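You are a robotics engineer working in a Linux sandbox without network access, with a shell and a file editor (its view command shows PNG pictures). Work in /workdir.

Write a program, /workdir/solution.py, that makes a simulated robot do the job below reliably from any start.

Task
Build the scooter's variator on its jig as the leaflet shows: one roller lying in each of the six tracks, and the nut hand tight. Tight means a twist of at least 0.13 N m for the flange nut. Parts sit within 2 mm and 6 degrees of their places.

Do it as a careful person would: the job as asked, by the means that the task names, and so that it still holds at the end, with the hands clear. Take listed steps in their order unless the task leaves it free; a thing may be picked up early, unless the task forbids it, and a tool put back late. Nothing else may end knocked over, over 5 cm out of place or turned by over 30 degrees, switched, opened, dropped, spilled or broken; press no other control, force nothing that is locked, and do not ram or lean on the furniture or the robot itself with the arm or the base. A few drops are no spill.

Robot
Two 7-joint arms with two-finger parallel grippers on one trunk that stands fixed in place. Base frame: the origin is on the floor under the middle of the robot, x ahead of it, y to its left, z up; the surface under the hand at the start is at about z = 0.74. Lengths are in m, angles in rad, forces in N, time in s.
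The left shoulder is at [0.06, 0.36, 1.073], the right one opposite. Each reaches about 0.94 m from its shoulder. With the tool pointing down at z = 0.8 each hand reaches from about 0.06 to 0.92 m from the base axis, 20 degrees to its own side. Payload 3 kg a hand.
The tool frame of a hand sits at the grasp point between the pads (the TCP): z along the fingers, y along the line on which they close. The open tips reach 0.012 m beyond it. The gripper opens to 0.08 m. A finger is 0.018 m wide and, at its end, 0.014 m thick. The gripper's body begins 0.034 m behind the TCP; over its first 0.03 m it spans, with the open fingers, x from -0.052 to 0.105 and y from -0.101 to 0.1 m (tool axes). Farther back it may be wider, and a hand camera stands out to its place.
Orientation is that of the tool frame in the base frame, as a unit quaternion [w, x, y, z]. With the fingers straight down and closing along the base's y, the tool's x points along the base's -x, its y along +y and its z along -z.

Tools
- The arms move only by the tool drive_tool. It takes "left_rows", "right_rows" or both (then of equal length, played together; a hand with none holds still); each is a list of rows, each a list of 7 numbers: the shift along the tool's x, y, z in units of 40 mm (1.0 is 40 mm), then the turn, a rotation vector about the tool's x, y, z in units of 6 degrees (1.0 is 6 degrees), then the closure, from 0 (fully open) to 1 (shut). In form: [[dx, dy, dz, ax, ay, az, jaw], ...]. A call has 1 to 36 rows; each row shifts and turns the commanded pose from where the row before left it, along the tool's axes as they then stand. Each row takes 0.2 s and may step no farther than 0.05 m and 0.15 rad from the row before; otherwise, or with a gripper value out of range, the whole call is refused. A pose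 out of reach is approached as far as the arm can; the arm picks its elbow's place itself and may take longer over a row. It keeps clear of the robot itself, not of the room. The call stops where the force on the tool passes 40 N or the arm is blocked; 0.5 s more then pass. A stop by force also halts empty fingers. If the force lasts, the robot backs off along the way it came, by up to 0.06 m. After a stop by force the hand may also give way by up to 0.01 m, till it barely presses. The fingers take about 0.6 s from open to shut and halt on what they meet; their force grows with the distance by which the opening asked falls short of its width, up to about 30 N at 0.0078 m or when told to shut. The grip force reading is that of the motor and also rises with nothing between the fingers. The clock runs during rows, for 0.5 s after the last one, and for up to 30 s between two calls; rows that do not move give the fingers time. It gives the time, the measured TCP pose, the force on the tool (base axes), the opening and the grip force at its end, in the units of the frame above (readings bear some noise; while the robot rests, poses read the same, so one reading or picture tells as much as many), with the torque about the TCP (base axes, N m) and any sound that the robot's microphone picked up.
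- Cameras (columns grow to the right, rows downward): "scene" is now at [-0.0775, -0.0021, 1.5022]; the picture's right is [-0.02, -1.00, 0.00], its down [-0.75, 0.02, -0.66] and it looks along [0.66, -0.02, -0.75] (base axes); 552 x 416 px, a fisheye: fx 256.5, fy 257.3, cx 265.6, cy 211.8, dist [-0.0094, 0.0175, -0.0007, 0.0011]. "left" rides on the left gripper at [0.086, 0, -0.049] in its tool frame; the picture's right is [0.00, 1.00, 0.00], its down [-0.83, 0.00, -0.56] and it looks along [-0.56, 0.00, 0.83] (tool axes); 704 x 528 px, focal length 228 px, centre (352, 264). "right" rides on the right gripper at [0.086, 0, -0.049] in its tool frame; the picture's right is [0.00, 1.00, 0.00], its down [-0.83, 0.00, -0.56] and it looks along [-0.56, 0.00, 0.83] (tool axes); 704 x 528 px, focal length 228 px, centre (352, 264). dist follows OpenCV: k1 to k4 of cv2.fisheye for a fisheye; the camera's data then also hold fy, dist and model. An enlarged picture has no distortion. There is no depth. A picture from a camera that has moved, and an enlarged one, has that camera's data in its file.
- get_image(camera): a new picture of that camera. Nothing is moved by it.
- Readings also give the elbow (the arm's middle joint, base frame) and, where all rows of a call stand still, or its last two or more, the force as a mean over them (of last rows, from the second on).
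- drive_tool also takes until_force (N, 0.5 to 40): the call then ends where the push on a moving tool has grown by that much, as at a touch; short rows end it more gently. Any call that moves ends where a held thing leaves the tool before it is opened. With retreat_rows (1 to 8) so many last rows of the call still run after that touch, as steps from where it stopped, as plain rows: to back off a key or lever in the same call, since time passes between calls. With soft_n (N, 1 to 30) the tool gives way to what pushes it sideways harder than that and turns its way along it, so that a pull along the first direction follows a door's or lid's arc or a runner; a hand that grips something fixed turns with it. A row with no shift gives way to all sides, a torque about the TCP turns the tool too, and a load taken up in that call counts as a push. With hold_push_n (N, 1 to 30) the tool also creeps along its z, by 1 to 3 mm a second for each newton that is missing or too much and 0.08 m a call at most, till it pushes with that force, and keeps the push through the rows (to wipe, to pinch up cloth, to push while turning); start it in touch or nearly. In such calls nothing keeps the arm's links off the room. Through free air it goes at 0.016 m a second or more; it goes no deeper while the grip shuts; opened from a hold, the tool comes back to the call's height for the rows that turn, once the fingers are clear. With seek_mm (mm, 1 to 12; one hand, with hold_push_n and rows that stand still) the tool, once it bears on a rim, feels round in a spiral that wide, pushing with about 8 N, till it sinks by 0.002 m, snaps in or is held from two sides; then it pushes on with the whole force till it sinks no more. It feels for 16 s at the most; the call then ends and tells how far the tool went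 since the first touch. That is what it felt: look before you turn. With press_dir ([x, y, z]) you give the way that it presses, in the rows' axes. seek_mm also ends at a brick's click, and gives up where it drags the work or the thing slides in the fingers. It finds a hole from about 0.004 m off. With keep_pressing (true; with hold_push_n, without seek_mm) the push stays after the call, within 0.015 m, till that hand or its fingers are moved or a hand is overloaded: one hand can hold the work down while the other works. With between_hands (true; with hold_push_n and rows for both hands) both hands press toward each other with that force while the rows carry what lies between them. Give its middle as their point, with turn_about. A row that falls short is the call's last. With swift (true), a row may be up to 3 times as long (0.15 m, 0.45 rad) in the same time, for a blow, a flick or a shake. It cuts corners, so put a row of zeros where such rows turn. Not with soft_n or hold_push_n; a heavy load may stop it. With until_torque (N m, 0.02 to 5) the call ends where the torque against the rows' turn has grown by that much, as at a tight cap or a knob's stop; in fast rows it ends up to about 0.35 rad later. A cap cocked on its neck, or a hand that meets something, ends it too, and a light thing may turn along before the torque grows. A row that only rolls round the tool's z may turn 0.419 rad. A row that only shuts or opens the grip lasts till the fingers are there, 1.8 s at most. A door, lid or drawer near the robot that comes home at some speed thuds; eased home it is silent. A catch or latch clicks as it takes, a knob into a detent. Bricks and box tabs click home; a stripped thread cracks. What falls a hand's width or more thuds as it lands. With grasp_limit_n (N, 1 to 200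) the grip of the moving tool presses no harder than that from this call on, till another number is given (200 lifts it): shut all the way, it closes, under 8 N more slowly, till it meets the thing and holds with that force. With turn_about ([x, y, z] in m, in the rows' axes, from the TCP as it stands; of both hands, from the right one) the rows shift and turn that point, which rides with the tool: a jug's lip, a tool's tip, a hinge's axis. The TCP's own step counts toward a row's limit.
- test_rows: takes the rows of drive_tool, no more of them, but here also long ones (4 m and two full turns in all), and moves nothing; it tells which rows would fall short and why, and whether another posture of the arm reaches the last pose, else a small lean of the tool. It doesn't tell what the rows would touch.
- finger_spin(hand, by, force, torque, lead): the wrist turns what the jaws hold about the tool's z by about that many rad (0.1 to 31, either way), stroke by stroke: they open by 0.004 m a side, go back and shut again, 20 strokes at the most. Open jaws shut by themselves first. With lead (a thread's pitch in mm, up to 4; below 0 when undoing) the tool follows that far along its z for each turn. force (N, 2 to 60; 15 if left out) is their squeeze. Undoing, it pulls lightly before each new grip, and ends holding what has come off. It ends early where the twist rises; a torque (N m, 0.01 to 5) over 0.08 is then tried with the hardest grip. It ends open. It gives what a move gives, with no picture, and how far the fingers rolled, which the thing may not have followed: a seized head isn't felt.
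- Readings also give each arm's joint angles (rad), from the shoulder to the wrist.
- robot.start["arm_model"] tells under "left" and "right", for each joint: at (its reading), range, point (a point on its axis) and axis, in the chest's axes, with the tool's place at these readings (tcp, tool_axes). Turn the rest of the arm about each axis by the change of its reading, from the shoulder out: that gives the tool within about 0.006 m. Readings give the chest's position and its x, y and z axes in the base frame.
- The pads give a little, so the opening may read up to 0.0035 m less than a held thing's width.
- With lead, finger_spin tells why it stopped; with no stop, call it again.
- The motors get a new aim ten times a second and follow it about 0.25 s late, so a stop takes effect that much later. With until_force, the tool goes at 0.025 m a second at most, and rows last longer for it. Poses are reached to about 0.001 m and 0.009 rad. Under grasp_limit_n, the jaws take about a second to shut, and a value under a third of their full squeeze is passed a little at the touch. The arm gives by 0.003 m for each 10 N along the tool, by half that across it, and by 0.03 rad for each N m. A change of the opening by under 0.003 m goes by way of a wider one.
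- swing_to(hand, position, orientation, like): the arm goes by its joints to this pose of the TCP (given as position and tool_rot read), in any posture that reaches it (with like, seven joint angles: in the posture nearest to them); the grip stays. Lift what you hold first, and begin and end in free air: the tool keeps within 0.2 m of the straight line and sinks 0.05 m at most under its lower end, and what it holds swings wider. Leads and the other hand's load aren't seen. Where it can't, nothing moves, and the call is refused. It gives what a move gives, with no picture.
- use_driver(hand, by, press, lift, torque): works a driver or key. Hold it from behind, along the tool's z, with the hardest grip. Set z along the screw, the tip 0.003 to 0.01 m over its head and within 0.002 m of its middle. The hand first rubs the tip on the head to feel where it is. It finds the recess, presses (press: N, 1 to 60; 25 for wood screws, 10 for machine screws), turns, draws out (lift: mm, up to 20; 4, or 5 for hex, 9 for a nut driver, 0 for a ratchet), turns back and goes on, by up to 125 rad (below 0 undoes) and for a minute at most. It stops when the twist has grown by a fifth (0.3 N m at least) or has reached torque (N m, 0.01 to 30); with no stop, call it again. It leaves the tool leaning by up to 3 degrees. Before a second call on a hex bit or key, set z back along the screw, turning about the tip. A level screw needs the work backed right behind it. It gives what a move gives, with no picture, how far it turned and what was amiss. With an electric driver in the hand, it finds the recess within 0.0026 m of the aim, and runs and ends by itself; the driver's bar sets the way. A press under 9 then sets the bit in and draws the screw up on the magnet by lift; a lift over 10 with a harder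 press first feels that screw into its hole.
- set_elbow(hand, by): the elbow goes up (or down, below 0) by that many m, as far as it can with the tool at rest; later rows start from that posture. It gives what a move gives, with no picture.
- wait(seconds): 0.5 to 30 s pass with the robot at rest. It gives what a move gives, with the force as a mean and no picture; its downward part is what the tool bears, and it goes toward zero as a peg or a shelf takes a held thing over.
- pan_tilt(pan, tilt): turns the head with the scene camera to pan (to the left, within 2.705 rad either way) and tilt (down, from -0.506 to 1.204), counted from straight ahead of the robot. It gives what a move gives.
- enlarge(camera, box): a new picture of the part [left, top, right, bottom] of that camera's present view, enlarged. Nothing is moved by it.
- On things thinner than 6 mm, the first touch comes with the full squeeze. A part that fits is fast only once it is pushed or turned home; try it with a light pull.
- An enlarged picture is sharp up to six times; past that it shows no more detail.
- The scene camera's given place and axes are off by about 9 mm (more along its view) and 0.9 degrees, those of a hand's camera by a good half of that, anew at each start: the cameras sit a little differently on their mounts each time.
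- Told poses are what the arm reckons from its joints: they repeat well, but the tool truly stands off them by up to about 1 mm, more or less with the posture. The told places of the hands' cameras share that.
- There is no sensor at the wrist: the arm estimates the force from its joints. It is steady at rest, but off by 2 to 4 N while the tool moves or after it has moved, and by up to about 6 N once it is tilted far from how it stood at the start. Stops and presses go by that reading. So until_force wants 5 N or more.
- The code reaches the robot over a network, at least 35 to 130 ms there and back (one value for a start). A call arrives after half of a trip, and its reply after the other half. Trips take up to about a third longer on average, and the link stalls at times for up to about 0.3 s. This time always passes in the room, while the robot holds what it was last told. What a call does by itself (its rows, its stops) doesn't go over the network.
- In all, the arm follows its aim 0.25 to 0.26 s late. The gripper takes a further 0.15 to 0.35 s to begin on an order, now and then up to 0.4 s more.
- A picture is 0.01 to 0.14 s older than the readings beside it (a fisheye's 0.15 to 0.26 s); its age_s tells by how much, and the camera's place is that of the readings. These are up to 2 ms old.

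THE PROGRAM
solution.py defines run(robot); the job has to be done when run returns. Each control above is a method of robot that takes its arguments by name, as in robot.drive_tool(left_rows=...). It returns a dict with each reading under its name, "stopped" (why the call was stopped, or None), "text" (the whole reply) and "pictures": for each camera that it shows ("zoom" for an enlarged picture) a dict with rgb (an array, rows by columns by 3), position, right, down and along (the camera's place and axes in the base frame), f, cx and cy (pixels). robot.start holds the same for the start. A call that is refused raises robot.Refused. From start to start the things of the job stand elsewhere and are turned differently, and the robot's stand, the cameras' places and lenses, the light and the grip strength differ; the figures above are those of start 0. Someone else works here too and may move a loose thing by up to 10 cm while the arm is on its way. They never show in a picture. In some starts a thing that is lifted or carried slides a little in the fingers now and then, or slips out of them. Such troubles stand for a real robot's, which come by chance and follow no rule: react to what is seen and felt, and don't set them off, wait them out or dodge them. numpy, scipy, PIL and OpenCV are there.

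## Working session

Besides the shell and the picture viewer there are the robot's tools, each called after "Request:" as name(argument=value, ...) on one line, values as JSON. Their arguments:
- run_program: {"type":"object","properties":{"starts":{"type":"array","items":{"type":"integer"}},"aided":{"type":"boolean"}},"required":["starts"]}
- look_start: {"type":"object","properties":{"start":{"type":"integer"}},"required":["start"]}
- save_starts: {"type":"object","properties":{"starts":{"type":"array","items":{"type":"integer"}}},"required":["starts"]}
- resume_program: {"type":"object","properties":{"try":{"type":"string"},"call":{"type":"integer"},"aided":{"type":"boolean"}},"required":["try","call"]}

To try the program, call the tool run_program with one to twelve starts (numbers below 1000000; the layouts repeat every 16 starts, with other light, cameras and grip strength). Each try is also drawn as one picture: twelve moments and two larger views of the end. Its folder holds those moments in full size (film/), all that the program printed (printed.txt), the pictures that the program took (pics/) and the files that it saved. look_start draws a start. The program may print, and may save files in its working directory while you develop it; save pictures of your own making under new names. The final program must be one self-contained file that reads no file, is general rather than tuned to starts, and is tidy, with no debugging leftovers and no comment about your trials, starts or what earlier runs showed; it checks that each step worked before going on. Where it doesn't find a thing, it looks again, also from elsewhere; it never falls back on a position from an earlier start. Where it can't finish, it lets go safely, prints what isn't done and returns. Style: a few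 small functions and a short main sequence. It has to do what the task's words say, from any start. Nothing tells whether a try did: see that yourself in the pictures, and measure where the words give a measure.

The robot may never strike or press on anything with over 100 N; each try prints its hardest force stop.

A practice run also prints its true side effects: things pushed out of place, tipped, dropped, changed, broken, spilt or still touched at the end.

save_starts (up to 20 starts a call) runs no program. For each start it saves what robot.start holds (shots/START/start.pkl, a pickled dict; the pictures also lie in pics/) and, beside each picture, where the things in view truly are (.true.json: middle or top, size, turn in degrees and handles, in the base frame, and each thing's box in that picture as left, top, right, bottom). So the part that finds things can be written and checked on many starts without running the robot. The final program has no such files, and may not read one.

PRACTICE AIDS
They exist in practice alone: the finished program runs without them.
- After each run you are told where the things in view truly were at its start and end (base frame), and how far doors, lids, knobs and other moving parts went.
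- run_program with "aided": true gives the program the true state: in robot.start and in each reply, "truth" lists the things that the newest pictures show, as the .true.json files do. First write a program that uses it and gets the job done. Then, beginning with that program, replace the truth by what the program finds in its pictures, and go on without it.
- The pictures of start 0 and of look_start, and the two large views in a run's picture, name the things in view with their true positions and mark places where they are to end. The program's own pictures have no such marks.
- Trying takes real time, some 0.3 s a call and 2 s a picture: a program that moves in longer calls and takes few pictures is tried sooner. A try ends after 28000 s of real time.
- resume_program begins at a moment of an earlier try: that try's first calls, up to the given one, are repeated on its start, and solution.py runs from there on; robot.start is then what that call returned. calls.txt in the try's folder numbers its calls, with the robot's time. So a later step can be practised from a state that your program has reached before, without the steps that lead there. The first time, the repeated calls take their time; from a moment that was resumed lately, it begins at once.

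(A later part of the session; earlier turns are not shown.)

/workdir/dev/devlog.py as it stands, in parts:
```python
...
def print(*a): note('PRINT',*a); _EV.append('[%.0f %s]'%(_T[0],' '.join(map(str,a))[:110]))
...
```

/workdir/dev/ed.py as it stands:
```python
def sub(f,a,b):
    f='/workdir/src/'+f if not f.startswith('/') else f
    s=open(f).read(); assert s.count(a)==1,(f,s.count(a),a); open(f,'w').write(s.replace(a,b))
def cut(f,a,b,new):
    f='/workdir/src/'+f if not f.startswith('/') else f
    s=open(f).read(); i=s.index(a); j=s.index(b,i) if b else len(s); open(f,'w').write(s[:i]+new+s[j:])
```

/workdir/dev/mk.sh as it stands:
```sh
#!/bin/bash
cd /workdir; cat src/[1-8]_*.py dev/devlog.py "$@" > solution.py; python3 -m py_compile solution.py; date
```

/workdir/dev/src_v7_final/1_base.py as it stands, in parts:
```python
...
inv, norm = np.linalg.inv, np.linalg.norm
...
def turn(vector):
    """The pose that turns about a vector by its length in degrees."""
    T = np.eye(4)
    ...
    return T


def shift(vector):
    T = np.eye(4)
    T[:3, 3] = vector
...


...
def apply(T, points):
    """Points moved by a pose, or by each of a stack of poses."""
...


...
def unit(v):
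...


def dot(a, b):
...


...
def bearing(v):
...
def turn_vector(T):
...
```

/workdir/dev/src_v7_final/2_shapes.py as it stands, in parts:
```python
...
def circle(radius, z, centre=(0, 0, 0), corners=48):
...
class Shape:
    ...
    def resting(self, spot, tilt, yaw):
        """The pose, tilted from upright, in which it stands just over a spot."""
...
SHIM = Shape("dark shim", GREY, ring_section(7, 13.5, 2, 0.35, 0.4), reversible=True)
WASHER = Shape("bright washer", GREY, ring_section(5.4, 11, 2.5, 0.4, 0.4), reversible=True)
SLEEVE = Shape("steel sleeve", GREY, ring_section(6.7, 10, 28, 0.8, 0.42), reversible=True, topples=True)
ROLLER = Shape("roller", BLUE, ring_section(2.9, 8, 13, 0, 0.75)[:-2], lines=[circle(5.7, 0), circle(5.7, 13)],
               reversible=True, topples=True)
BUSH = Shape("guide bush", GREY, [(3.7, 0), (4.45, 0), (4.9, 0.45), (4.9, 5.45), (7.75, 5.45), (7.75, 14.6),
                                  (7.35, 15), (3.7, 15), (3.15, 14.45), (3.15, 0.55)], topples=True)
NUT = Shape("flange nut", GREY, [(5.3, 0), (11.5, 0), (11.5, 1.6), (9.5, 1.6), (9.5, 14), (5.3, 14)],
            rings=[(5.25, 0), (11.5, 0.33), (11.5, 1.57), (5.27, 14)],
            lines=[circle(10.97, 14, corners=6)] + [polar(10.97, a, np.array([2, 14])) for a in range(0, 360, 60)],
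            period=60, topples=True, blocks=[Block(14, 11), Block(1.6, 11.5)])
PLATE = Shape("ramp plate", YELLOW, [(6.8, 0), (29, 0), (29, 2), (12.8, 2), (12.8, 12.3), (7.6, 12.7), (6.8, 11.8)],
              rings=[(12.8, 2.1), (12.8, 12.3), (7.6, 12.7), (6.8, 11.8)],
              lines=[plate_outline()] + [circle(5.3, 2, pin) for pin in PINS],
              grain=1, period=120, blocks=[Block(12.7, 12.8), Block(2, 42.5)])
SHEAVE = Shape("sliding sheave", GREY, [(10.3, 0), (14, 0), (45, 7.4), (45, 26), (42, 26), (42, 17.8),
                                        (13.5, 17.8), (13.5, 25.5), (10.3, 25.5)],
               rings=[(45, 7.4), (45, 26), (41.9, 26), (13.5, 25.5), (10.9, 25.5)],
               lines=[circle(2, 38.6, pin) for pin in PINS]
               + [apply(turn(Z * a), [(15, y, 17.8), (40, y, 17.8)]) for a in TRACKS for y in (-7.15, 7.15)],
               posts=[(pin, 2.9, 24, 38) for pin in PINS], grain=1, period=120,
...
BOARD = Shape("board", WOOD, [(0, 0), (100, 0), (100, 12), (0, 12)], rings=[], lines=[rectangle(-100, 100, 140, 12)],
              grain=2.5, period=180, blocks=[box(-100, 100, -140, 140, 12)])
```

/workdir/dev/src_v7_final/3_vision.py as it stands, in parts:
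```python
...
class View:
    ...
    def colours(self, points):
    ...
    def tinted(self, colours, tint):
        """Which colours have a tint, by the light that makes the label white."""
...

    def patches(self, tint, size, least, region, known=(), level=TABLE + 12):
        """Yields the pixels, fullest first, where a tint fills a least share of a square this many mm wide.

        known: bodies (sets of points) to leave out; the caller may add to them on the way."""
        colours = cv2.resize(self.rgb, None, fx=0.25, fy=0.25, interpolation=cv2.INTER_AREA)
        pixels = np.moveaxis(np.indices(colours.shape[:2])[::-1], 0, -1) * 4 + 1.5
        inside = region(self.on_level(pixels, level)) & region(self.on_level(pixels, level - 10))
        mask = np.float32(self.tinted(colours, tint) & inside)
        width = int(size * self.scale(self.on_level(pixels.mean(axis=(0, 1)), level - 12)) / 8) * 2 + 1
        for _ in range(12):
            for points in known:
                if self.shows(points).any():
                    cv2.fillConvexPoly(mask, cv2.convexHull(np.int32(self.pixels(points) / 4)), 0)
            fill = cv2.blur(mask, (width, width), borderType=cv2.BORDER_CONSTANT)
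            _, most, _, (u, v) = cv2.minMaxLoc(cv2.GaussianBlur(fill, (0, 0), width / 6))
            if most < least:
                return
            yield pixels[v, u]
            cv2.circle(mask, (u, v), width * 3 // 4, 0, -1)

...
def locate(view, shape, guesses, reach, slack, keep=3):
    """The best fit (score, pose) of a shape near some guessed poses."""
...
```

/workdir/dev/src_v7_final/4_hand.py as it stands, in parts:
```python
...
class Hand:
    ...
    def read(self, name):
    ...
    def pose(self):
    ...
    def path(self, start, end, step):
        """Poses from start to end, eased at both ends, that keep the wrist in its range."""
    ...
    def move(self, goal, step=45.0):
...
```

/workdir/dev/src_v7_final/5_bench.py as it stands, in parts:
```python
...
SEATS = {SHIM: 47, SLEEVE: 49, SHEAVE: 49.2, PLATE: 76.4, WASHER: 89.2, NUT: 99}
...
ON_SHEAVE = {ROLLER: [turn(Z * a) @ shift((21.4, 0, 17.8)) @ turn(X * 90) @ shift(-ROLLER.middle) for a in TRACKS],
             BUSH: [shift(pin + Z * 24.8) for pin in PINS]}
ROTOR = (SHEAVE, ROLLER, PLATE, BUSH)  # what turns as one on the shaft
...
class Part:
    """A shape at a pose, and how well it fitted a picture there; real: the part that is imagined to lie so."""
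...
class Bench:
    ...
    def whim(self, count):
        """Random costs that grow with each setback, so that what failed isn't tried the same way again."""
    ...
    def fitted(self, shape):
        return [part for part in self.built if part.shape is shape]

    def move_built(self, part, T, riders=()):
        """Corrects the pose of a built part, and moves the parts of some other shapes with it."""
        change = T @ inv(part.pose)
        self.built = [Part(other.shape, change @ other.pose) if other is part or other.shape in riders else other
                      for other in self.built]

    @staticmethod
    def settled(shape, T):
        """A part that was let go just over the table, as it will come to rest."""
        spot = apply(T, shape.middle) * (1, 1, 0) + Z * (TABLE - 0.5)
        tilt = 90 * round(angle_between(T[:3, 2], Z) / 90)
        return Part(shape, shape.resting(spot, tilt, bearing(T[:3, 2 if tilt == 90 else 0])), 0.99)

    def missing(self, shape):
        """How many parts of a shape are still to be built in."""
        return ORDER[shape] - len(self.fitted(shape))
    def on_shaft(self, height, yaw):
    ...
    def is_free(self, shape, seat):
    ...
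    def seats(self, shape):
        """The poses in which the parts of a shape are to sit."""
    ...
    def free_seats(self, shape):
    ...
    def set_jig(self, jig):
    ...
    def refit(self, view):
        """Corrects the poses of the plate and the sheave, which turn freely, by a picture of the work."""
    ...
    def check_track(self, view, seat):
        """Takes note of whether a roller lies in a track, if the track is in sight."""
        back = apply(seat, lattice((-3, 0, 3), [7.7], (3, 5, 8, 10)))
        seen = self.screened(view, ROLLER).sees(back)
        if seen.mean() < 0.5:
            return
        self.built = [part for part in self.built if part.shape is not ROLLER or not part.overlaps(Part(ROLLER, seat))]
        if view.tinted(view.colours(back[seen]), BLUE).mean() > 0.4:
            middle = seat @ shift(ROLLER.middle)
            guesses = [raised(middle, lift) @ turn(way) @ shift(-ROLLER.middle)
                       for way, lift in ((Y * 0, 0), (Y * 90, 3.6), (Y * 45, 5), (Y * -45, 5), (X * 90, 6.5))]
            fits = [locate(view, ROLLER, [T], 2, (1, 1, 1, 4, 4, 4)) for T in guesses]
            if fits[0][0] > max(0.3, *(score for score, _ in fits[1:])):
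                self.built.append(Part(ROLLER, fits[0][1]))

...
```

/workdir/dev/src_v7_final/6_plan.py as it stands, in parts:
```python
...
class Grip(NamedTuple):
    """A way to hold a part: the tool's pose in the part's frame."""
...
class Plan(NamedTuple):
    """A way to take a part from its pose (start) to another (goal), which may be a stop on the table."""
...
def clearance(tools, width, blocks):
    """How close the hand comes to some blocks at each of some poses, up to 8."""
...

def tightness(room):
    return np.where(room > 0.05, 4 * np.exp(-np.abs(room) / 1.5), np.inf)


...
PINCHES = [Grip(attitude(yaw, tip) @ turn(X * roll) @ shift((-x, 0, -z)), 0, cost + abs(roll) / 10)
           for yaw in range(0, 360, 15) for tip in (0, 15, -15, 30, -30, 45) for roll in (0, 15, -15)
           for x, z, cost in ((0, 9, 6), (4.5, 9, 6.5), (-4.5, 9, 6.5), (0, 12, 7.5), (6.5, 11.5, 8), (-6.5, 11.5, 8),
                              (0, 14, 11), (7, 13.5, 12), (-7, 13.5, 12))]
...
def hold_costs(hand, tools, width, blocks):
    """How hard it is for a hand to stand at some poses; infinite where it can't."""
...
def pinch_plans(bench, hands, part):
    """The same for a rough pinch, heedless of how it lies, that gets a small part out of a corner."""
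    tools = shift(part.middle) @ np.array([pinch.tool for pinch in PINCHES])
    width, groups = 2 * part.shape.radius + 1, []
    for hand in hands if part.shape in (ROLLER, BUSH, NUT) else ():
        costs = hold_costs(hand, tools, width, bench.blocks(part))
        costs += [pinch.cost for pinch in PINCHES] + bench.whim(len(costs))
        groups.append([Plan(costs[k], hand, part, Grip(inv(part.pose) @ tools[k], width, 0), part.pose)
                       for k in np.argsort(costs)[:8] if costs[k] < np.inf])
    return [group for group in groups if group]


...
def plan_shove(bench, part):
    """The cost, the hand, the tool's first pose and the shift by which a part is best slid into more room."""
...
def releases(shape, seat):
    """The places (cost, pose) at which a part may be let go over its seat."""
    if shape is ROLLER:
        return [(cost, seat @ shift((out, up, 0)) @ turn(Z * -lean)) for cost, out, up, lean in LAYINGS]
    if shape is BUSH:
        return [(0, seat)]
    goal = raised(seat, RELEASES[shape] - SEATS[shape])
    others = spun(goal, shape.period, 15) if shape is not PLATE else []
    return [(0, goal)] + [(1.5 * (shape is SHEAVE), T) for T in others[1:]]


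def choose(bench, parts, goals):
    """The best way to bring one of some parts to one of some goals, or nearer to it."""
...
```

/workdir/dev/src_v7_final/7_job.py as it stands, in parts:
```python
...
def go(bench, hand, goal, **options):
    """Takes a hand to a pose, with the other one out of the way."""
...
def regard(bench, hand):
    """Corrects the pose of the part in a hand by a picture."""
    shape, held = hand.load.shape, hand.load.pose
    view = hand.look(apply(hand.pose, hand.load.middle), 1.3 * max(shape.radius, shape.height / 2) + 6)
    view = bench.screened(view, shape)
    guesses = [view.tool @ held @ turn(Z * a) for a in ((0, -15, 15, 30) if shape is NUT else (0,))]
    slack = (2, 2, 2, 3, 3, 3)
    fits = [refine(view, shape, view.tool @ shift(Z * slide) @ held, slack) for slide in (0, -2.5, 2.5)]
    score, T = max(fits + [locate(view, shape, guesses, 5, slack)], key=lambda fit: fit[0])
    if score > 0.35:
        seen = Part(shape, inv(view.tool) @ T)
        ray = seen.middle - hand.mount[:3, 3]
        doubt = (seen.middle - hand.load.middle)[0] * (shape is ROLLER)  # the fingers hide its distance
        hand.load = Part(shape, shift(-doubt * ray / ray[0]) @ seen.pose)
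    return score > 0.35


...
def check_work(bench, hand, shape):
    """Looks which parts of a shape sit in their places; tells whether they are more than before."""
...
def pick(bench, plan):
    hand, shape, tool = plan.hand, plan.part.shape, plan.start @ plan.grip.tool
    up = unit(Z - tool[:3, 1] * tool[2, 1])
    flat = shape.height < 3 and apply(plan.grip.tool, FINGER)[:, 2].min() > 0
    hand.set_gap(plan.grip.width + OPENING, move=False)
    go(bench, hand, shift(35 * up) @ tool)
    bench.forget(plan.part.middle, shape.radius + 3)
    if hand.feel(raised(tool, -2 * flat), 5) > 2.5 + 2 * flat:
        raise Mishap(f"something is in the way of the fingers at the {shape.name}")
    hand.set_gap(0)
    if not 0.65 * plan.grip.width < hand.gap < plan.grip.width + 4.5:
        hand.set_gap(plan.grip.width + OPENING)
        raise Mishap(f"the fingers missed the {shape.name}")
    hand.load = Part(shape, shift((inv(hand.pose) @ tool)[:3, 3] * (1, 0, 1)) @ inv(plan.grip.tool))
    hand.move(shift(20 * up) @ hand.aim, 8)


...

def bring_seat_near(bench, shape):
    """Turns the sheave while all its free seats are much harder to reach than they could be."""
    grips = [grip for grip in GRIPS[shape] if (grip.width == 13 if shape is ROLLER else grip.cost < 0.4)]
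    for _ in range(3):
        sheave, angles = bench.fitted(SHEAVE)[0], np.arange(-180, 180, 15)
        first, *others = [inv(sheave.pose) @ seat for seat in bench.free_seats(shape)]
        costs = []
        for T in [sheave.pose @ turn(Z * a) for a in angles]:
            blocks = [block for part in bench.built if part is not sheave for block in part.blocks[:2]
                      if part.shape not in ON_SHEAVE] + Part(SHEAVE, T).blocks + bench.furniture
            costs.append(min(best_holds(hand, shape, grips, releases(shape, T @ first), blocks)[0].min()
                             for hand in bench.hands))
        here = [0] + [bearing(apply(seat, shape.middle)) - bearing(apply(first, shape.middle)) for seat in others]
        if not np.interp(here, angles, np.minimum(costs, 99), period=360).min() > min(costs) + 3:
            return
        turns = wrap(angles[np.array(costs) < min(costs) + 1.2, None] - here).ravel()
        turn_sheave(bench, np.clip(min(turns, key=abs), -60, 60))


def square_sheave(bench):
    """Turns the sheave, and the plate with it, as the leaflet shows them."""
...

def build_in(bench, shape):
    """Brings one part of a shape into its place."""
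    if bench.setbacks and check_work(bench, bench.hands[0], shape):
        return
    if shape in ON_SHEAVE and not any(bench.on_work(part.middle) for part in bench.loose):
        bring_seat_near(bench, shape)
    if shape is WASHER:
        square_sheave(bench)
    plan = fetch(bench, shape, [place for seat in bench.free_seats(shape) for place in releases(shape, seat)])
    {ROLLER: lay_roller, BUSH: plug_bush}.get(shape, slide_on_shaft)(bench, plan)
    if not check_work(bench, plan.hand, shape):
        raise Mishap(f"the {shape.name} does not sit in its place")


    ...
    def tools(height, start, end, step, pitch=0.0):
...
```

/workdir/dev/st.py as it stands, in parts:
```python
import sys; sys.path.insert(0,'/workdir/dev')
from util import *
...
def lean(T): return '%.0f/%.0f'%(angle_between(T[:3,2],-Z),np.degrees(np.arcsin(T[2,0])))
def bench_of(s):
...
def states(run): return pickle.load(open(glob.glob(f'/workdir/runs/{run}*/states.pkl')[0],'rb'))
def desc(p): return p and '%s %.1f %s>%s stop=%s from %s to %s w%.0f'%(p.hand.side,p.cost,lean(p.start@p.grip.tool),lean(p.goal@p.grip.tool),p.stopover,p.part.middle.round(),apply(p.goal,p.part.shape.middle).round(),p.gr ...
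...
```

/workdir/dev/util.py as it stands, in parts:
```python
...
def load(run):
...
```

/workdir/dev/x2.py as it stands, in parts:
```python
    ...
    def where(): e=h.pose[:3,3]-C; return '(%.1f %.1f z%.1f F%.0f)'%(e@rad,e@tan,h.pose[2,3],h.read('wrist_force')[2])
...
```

```bash
cd /workdir && export OMP_NUM_THREADS=1 && cat > /tmp/e1.py <<'E'
import sys; sys.path.insert(0,'/workdir/dev')
from ed import *
sub('3_vision.py','''    def patches(self,''','''    def fills(self, shape, T):
        """How much of a posed shape's girth shows its tint."""
        return self.tinted(self.colours(apply(T, circle(0.88 * shape.radius, shape.height / 2))), shape.tint).mean()

    def patches(self,''')
sub('7_job.py','''    score, T = max(fits + [locate(view, shape, guesses, 5, slack)], key=lambda fit: fit[0])
''','''    fits.append(locate(view, shape, guesses, 5, slack))
    score, T = max(fits, key=lambda fit: fit[0] * (view.fills(shape, fit[1]) if shape is ROLLER else 1))
''')
sub('5_bench.py','''                self.built.append(Part(ROLLER, fits[0][1]))''','''                self.built.append(Part(ROLLER, seat))''')
sub('5_bench.py','''    @staticmethod
    def settled(''','''    def centre(self):
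        """Takes the sleeve and the sheave to sit true on the shaft. The fingers have so little room
        at the tracks that the errors of a picture would seem to leave none."""
        for shape, riders in ((SLEEVE, ()), (SHEAVE, ON_SHEAVE)):
            part, = self.fitted(shape)
            self.move_built(part, self.on_shaft(SEATS[shape], bearing(part.pose[:3, 0])), riders)

    @staticmethod
    def settled(''')
sub('6_plan.py','''    width, groups = 2 * part.shape.radius + 1, []
    for hand in hands if part.shape in (ROLLER, BUSH, NUT) else ():
        costs = hold_costs(hand, tools, width, bench.blocks(part))
        costs += [pinch.cost for pinch in PINCHES] + bench.whim(len(costs))
        groups.append([Plan(costs[k], hand, part, Grip(inv(part.pose) @ tools[k], width, 0), part.pose)
                       for k in np.argsort(costs)[:8] if costs[k] < np.inf])
''','''    _, closing, pointing = np.abs(part.pose[:3, 2] @ tools[:, :3, :3]).T
    shallow = dot(part.middle - tools[:, :3, 3], tools[:, :3, 2]) > 13
    sound = ~(shallow & (closing < 0.8) & (pointing < 0.6))  # else the fingers ride up over its round side
    width, blocks, groups = 2 * part.shape.radius + 1, bench.blocks(part), []
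    for hand in hands if part.shape in (ROLLER, BUSH, NUT) else ():
        costs = hold_costs(hand, tools, width, blocks) + np.where(sound, 0, np.inf)
        costs += [pinch.cost for pinch in PINCHES] + bench.whim(len(costs))
        best = [k for k in np.argsort(costs)[:24] if costs[k] < np.inf
                and clearance(np.array([drawn_up(tools[k], height) for height in (12, 24, 36)]), width, blocks).min() > 0]
        groups.append([Plan(costs[k], hand, part, Grip(inv(part.pose) @ tools[k], width, 0), part.pose)
                       for k in best[:8]])
''')
sub('6_plan.py','''def tightness(room):''','''def drawn_up(tool, height):
    """A tool's pose, drawn upward along the faces of its fingers."""
    return shift(height * unit(Z - tool[:3, 1] * tool[2, 1])) @ tool


def tightness(room):''')
sub('7_job.py','''    up = unit(Z - tool[:3, 1] * tool[2, 1])
''','')
sub('7_job.py','go(bench, hand, shift(35 * up) @ tool)','go(bench, hand, drawn_up(tool, 35))')
sub('7_job.py','hand.move(shift(20 * up) @ hand.aim, 8)','hand.move(drawn_up(hand.aim, 20), 8)')
E
python3 /tmp/e1.py && cat > /tmp/t4.py <<'E'
import sys; sys.path.insert(0,'/workdir/dev')
from st import *
S=states('044_start165')
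for k,dx in ((11,0),(12,0),(15,0),(15,4),(15,8),(15,12),(15,16)):
    B=bench_of(S[k]); B.setbacks=0; B.centre()
    B.sightings=[Part(p.shape,shift(X*dx*(p.shape is ROLLER))@p.pose,p.score) for p in B.sightings]
    goals=[g for seat in B.free_seats(ROLLER) for g in releases(ROLLER,seat)]
    parts=[p for p in B.loose if p.shape is ROLLER]; t=time.time()
    p=choose(B,parts,goals); print(k,parts[0].middle,desc(p),p and apply(inv(p.grip.tool),ROLLER.middle),round(time.time()-t,1))
    if not p:
        c,h,tool,way=plan_shove(B,parts[0]); print('    shove',round(c,1),h and h.side,way,h and (lean(tool),tool[:3,3]-parts[0].middle,tool[:3,1]),round(time.time()-t,1))
E
timeout 280 python3 /tmp/t4.py; grep -h -A12 "SHOVE" runs/042_start149/log.txt | cut -c1-200 | grep -E "SHOVE|scan -|CHOOSE"
```

```text
11 [ 750.11 -216.31  748.44] None None 0.3
    shove 10.2 right [69.28 40.    0.  ] ('45/45', array([-26.47,  -4.75,  20.37]), array([-0.87, -0.5 ,  0.  ])) 9.6
12 [ 756.29 -213.85  748.03] None None 0.2
    shove 10.5 right [69.28 40.    0.  ] ('45/45', array([-26.88,  -4.99,  20.37]), array([-0.87, -0.5 ,  0.  ])) 9.5
15 [ 757.36 -213.73  747.98] None None 0.2
    shove 10.2 right [43.47 11.65  0.  ] ('30/30', array([-25.77,  -1.52,  20.45]), array([-0.97, -0.26,  0.  ])) 9.2
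15 [ 761.36 -213.73  747.98] right 38.6 47/45>27/27 stop=True from [ 761. -214.  748.] to [575.   4. 750.] w17 [-7.   0.  13.5] 3.4
15 [ 765.36 -213.73  747.98] right 21.1 15/15>16/16 stop=True from [ 765. -214.  748.] to [575.   4. 748.] w17 [ 0. -0.  9.] 3.3
15 [ 769.36 -213.73  747.98] right 16.0 14/14>15/15 stop=True from [ 769. -214.  748.] to [575.   4. 748.] w16 [2.41 0.   8.15] 3.0
15 [ 773.36 -213.73  747.98] right 18.7 15/15>16/16 stop=True from [ 773. -214.  748.] to [575.   4. 748.] w17 [0. 0. 9.] 3.3
 401.1 c199  SHOVE 10.06 10.32 [69.28 40.    0.  ] lean 45 tip 45
 432.8 c206  scan -166.66 cpu 0.19 [('roller', 0.51, 782, -197, 748)]
 432.8 c206  CHOOSE cpu 4.69 ('right', np.float64(14.6), array([ 782.31, -197.38,  747.98]), True)
```

```bash
cd /workdir && export OMP_NUM_THREADS=1 && cat > /tmp/e2.py <<'E'
import sys; sys.path.insert(0,'/workdir/dev')
from ed import *
import glob
f=[x for x in glob.glob('/workdir/src/*.py') if 'def bring_seat_near' in open(x).read()][0]
sub(f,'''        for T in [sheave.pose @ turn(Z * a) for a in angles]:
''','''        for T in [bench.on_shaft(SEATS[SHEAVE], bearing(sheave.pose[:3, 0]) + a) for a in angles]:
''')
sub(f,'''        here = [0] + [''','''        costs = np.array(costs) + bench.whim(len(costs))
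        here = [0] + [''')
sub(f,'angles[np.array(costs) < min(costs) + 1.2, None]','angles[costs < min(costs) + 1.2, None]')
sub(f,'''    if shape is WASHER:
        square_sheave(bench)
''','''    if shape is ROLLER:
        bench.centre()
    if shape is WASHER:
        square_sheave(bench)
''')
sub('6_plan.py','''        best = [k for k in np.argsort(costs)[:24] if costs[k] < np.inf
                and clearance(np.array([drawn_up(tools[k], height) for height in (12, 24, 36)]), width, blocks).min() > 0]
''','''        ways = {k: np.array([drawn_up(tools[k], height) for height in (12, 24, 36)]) for k in np.argsort(costs)[:24]}
        best = [k for k, way in ways.items() if costs[k] < np.inf and clearance(way, width, blocks).min() > 0]
''')
E
python3 /tmp/e2.py; awk 'length>120{print FILENAME": "FNR}' src/*.py; cat > /tmp/t5.py <<'E'
# every sheave yaw and last free seat, for several jig places: does bring_seat_near + choose give a direct plan?
import sys; sys.path.insert(0,'/workdir/dev')
from st import *
import st
rng=np.random.default_rng(1)
turns=[]
def ft(B,angle):
    sh,=B.fitted(SHEAVE); B.move_built(sh,shift(rng.normal(0,.5,3)*(1,1,.4))@sh.pose@turn(Z*(angle+rng.normal(0,2))),ROTOR); turns.append(round(angle))
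util.turn_sheave=ft
S=states('044_start165')[9]; J0=S['jig']; t0=time.time()
for jig in ((665,40),(865,-10),(815,-110),(715,-10),(815,40),(665,-110)):
  for shape in (ROLLER,BUSH):
    out=[]
    for n in range(7 if shape is ROLLER else 4):
        B=bench_of(S); D=shift((jig[0]-J0[0,3],jig[1]-J0[1,3],0)); B.set_jig(D@J0); B.boards={k:Part(BOARD,D@b.pose) for k,b in B.boards.items()}
        yaw=rng.uniform(0,120); e=lambda s:shift(rng.normal(0,s,3)*(1,1,.5))
        B.built=[Part(x,e(.5)@B.on_shaft(SEATS[x],yaw)) for x in (SHIM,SLEEVE,SHEAVE)]
        k=rng.integers(6)
        B.built+=[Part(ROLLER,s) for i,s in enumerate(B.seats(ROLLER)) if i!=k or shape is BUSH]
        if shape is BUSH: B.built+=[Part(PLATE,e(.5)@B.seats(PLATE)[0])]+[Part(BUSH,e(.5)@s) for i,s in enumerate(B.seats(BUSH)) if i!=k%3]
        B.sightings=[Part(shape,shape.resting(np.array([jig[0]-140,jig[1]-15,739.5]),90*(shape is ROLLER),rng.uniform(0,180)),.99)]
        turns.clear(); bring_seat_near(B,shape)
        if shape is ROLLER: B.centre()
        goals=[g for seat in B.free_seats(shape) for g in releases(shape,seat)]
        p=choose(B,B.loose,goals); s=''
        if p and p.stopover: s='S'; B.sightings=[B.settled(shape,p.goal)]; p=choose(B,B.loose,goals)
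        out.append('%s%s%s'%(turns or '',s,p and ('%.0f'%p.cost+'!!'*p.stopover)))
    print(jig,shape.name,out,round(time.time()-t0),flush=True)
E
timeout 560 python3 /tmp/t5.py
```

```text
(665, 40) roller ['4', '4', '6', '4', '4', '7', '4'] 6
(665, 40) guide bush ['1', '1', '1', '1'] 14
(865, -10) roller ['[-60, -60, -45]S13', '[60]12', '[-60, -15]S13', '[15]13', '[-60, -45]S13', '[60, 60, 45]12', '[60]16'] 42
(865, -10) guide bush ['[-45]6', '[60]7', '[60, 45]7', '6'] 46
(815, -110) roller ['[60]8', '4', '[-60]6', '[60, 30]6', '6', 'S5', '[-60]9'] 54
(815, -110) guide bush ['2', '[30]2', '4', '3'] 59
(715, -10) roller ['6', '5', '6', '4', '6', '6', '[-30]5'] 65
(715, -10) guide bush ['1', '1', '1', '1'] 72
(815, 40) roller ['[60]7', '[60, 45]6', '5', '[-60, -60]7', '[-60, -30]S5', '[-45]S6', '[-45]5'] 84
(815, 40) guide bush ['3', '4', '5', '[-60, -60]3'] 89
(665, -110) roller ['5', '4', '5', '11', '5', '4', '4'] 95
(665, -110) guide bush ['2', '1', '2', '1'] 101
```

```bash
cd /workdir && export OMP_NUM_THREADS=1 && python3 - <<'E'
import sys; sys.path.insert(0,'/workdir/dev')
from ed import *
import glob
f=[x for x in glob.glob('/workdir/src/*.py') if 'def build_in' in open(x).read()][0]
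sub(f,"check_work(bench, bench.hands[0], shape)","check_work(bench, bench.hands[bench.setbacks % 2 - 1], shape)")
E
cat > /tmp/t6.py <<'E'
import sys; sys.path.insert(0,'/workdir/dev')
from st import *
for run in ('044_start165','044_start170'):
    V=load(run)
    for a,v in zip(V,V[1:]):
        if v.info['by']=='lay_roller' and 'state' in a.info:
            B=bench_of(a.info['state']); B.built=[p for p in B.built if p.shape is not ROLLER]+[Part(ROLLER,s) for s in B.seats(ROLLER) if not B.is_free(ROLLER,s)]
            B.centre(); B.refit(v); T=B.fitted(SHEAVE)[0].pose; s,T0=max([(s,T) for n,s,T in v.info['fits']],key=lambda x:x[0])
            print(run,'new-old',(T-T0)[:3,3],turn_vector(T@inv(T0)),'off',T[:3,3]-B.jig[:3,3])
    for v in V:
        if v.info['by']=='regard' and v.info['load'][0]=='roller':
            B=bench_of(v.info['state']); h=B.hands[0]; h.mount=v.info['mount']; h.load=Part(ROLLER,v.info['load'][1]); h.look=lambda *a:v; before=h.load.middle
            r=regard(B,h); print('   held',r,h.load.middle-before,'was',apply(v.info['after'],ROLLER.middle)-before)
E
timeout 200 python3 /tmp/t6.py; diff <(cat dev/src_v7_final/[1-8]_*.py) <(cat src/[1-8]_*.py) | grep '^>' ; cp -r src dev/src_v8; bash dev/mk.sh
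```

```text
044_start165 new-old [-0.01 -0.02 -0.03] [-0.02  0.02  0.  ] off [ 0.58 -0.06 49.22]
044_start165 new-old [ 0.02 -0.02 -0.06] [-0.05 -0.01 -0.02] off [ 0.75  0.07 49.04]
044_start165 new-old [-0.    0.02 -0.04] [0.02 0.01 0.01] off [ 1.04  0.3  49.22]
044_start165 new-old [-0.   -0.01  0.01] [ 0.01  0.01 -0.  ] off [ 0.5   0.11 49.21]
044_start165 new-old [ 0.01  0.02 -0.04] [0.05 0.   0.01] off [ 0.28  0.1  49.08]
   held True [0.   0.25 0.2 ] was [0.   0.25 0.2 ]
   held True [ 0.   -0.14  0.45] was [ 0.   -0.14  0.45]
   held True [ 0.   -0.2   0.33] was [ 0.   -0.2   0.33]
   held True [ 0.   -0.13  0.16] was [ 0.   -0.13  0.16]
   held True [ 0.   -0.01 -0.05] was [ 0.   -0.01 -0.05]
   held True [ 0.    0.16 -0.51] was [ 0.    0.16 -0.51]
044_start170 new-old [-0.03  0.01 -0.02] [0.01 0.05 0.02] off [-0.8  -0.03 49.09]
044_start170 new-old [ 0.07  0.04 -0.04] [ 0.02 -0.02 -0.02] off [-0.53 -0.14 49.22]
044_start170 new-old [-0.03  0.02 -0.03] [ 0.04  0.07 -0.01] off [-0.19 -0.53 49.84]
044_start170 new-old [-0.01 -0.   -0.  ] [-0.01  0.04  0.01] off [ 0.64  0.73 49.28]
044_start170 new-old [-0.02  0.01 -0.03] [0.   0.06 0.01] off [ 0.57 -0.13 49.13]
044_start170 new-old [-0.02  0.   -0.03] [0.   0.04 0.01] off [ 0.89  0.07 49.24]
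   held True [ 0.    0.07 -0.46] was [ 0.    0.07 -0.46]
   held True [ 0.   -0.03  0.09] was [ 0.   -0.03  0.08]
   held True [ 0.   -0.15 -0.17] was [ 0.   -0.15 -0.17]
   held True [ 0.   -0.06  0.07] was [ 0.   -0.06  0.07]
   held True [0.   0.03 0.11] was [0.   0.03 0.11]
   held True [ 0.   -0.31  0.88] was [ 0.   -0.31  0.88]
   held True [ 0.   -0.13  0.53] was [ 0.   -0.13  0.53]
   held True [ 0.   -0.08 -0.35] was [0.   0.13 5.3 ]
   held True [ 0.   -0.24 -5.63] was [ 0.   -0.24 -5.63]
   held True [ 0.   -0.14  0.85] was [ 0.   -0.12  0.62]
>     def fills(self, shape, T):
>         """How much of a posed shape's girth shows its tint."""
>         return self.tinted(self.colours(apply(T, circle(0.88 * shape.radius, shape.height / 2))), shape.tint).mean()
> 
>     def centre(self):
>         """Takes the sleeve and the sheave to sit true on the shaft. The fingers have so little room
>         at the tracks that the errors of a picture would seem to leave none."""
>         for shape, riders in ((SLEEVE, ()), (SHEAVE, ON_SHEAVE)):
>             part, = self.fitted(shape)
>             self.move_built(part, self.on_shaft(SEATS[shape], bearing(part.pose[:3, 0])), riders)
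> 
>                 self.built.append(Part(ROLLER, seat))
> def drawn_up(tool, height):
>     """A tool's pose, drawn upward along the faces of its fingers."""
>     return shift(height * unit(Z - tool[:3, 1] * tool[2, 1])) @ tool
> 
> 
>     _, closing, pointing = np.abs(part.pose[:3, 2] @ tools[:, :3, :3]).T
>     shallow = dot(part.middle - tools[:, :3, 3], tools[:, :3, 2]) > 13
>     sound = ~(shallow & (closing < 0.8) & (pointing < 0.6))  # else the fingers ride up over its round side
>     width, blocks, groups = 2 * part.shape.radius + 1, bench.blocks(part), []
>         costs = hold_costs(hand, tools, width, blocks) + np.where(sound, 0, np.inf)
>         ways = {k: np.array([drawn_up(tools[k], height) for height in (12, 24, 36)]) for k in np.argsort(costs)[:24]}
>         best = [k for k, way in ways.items() if costs[k] < np.inf and clearance(way, width, blocks).min() > 0]
>                        for k in best[:8]])
>     fits.append(locate(view, shape, guesses, 5, slack))
>     score, T = max(fits, key=lambda fit: fit[0] * (view.fills(shape, fit[1]) if shape is ROLLER else 1))
>     go(bench, hand, drawn_up(tool, 35))
>     hand.move(drawn_up(hand.aim, 20), 8)
>         for T in [bench.on_shaft(SEATS[SHEAVE], bearing(sheave.pose[:3, 0]) + a) for a in angles]:
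>         costs = np.array(costs) + bench.whim(len(costs))
>         turns = wrap(angles[costs < min(costs) + 1.2, None] - here).ravel()
>     if bench.setbacks and check_work(bench, bench.hands[bench.setbacks % 2 - 1], shape):
>     if shape is ROLLER:
>         bench.centre()
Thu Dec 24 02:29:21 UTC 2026
```

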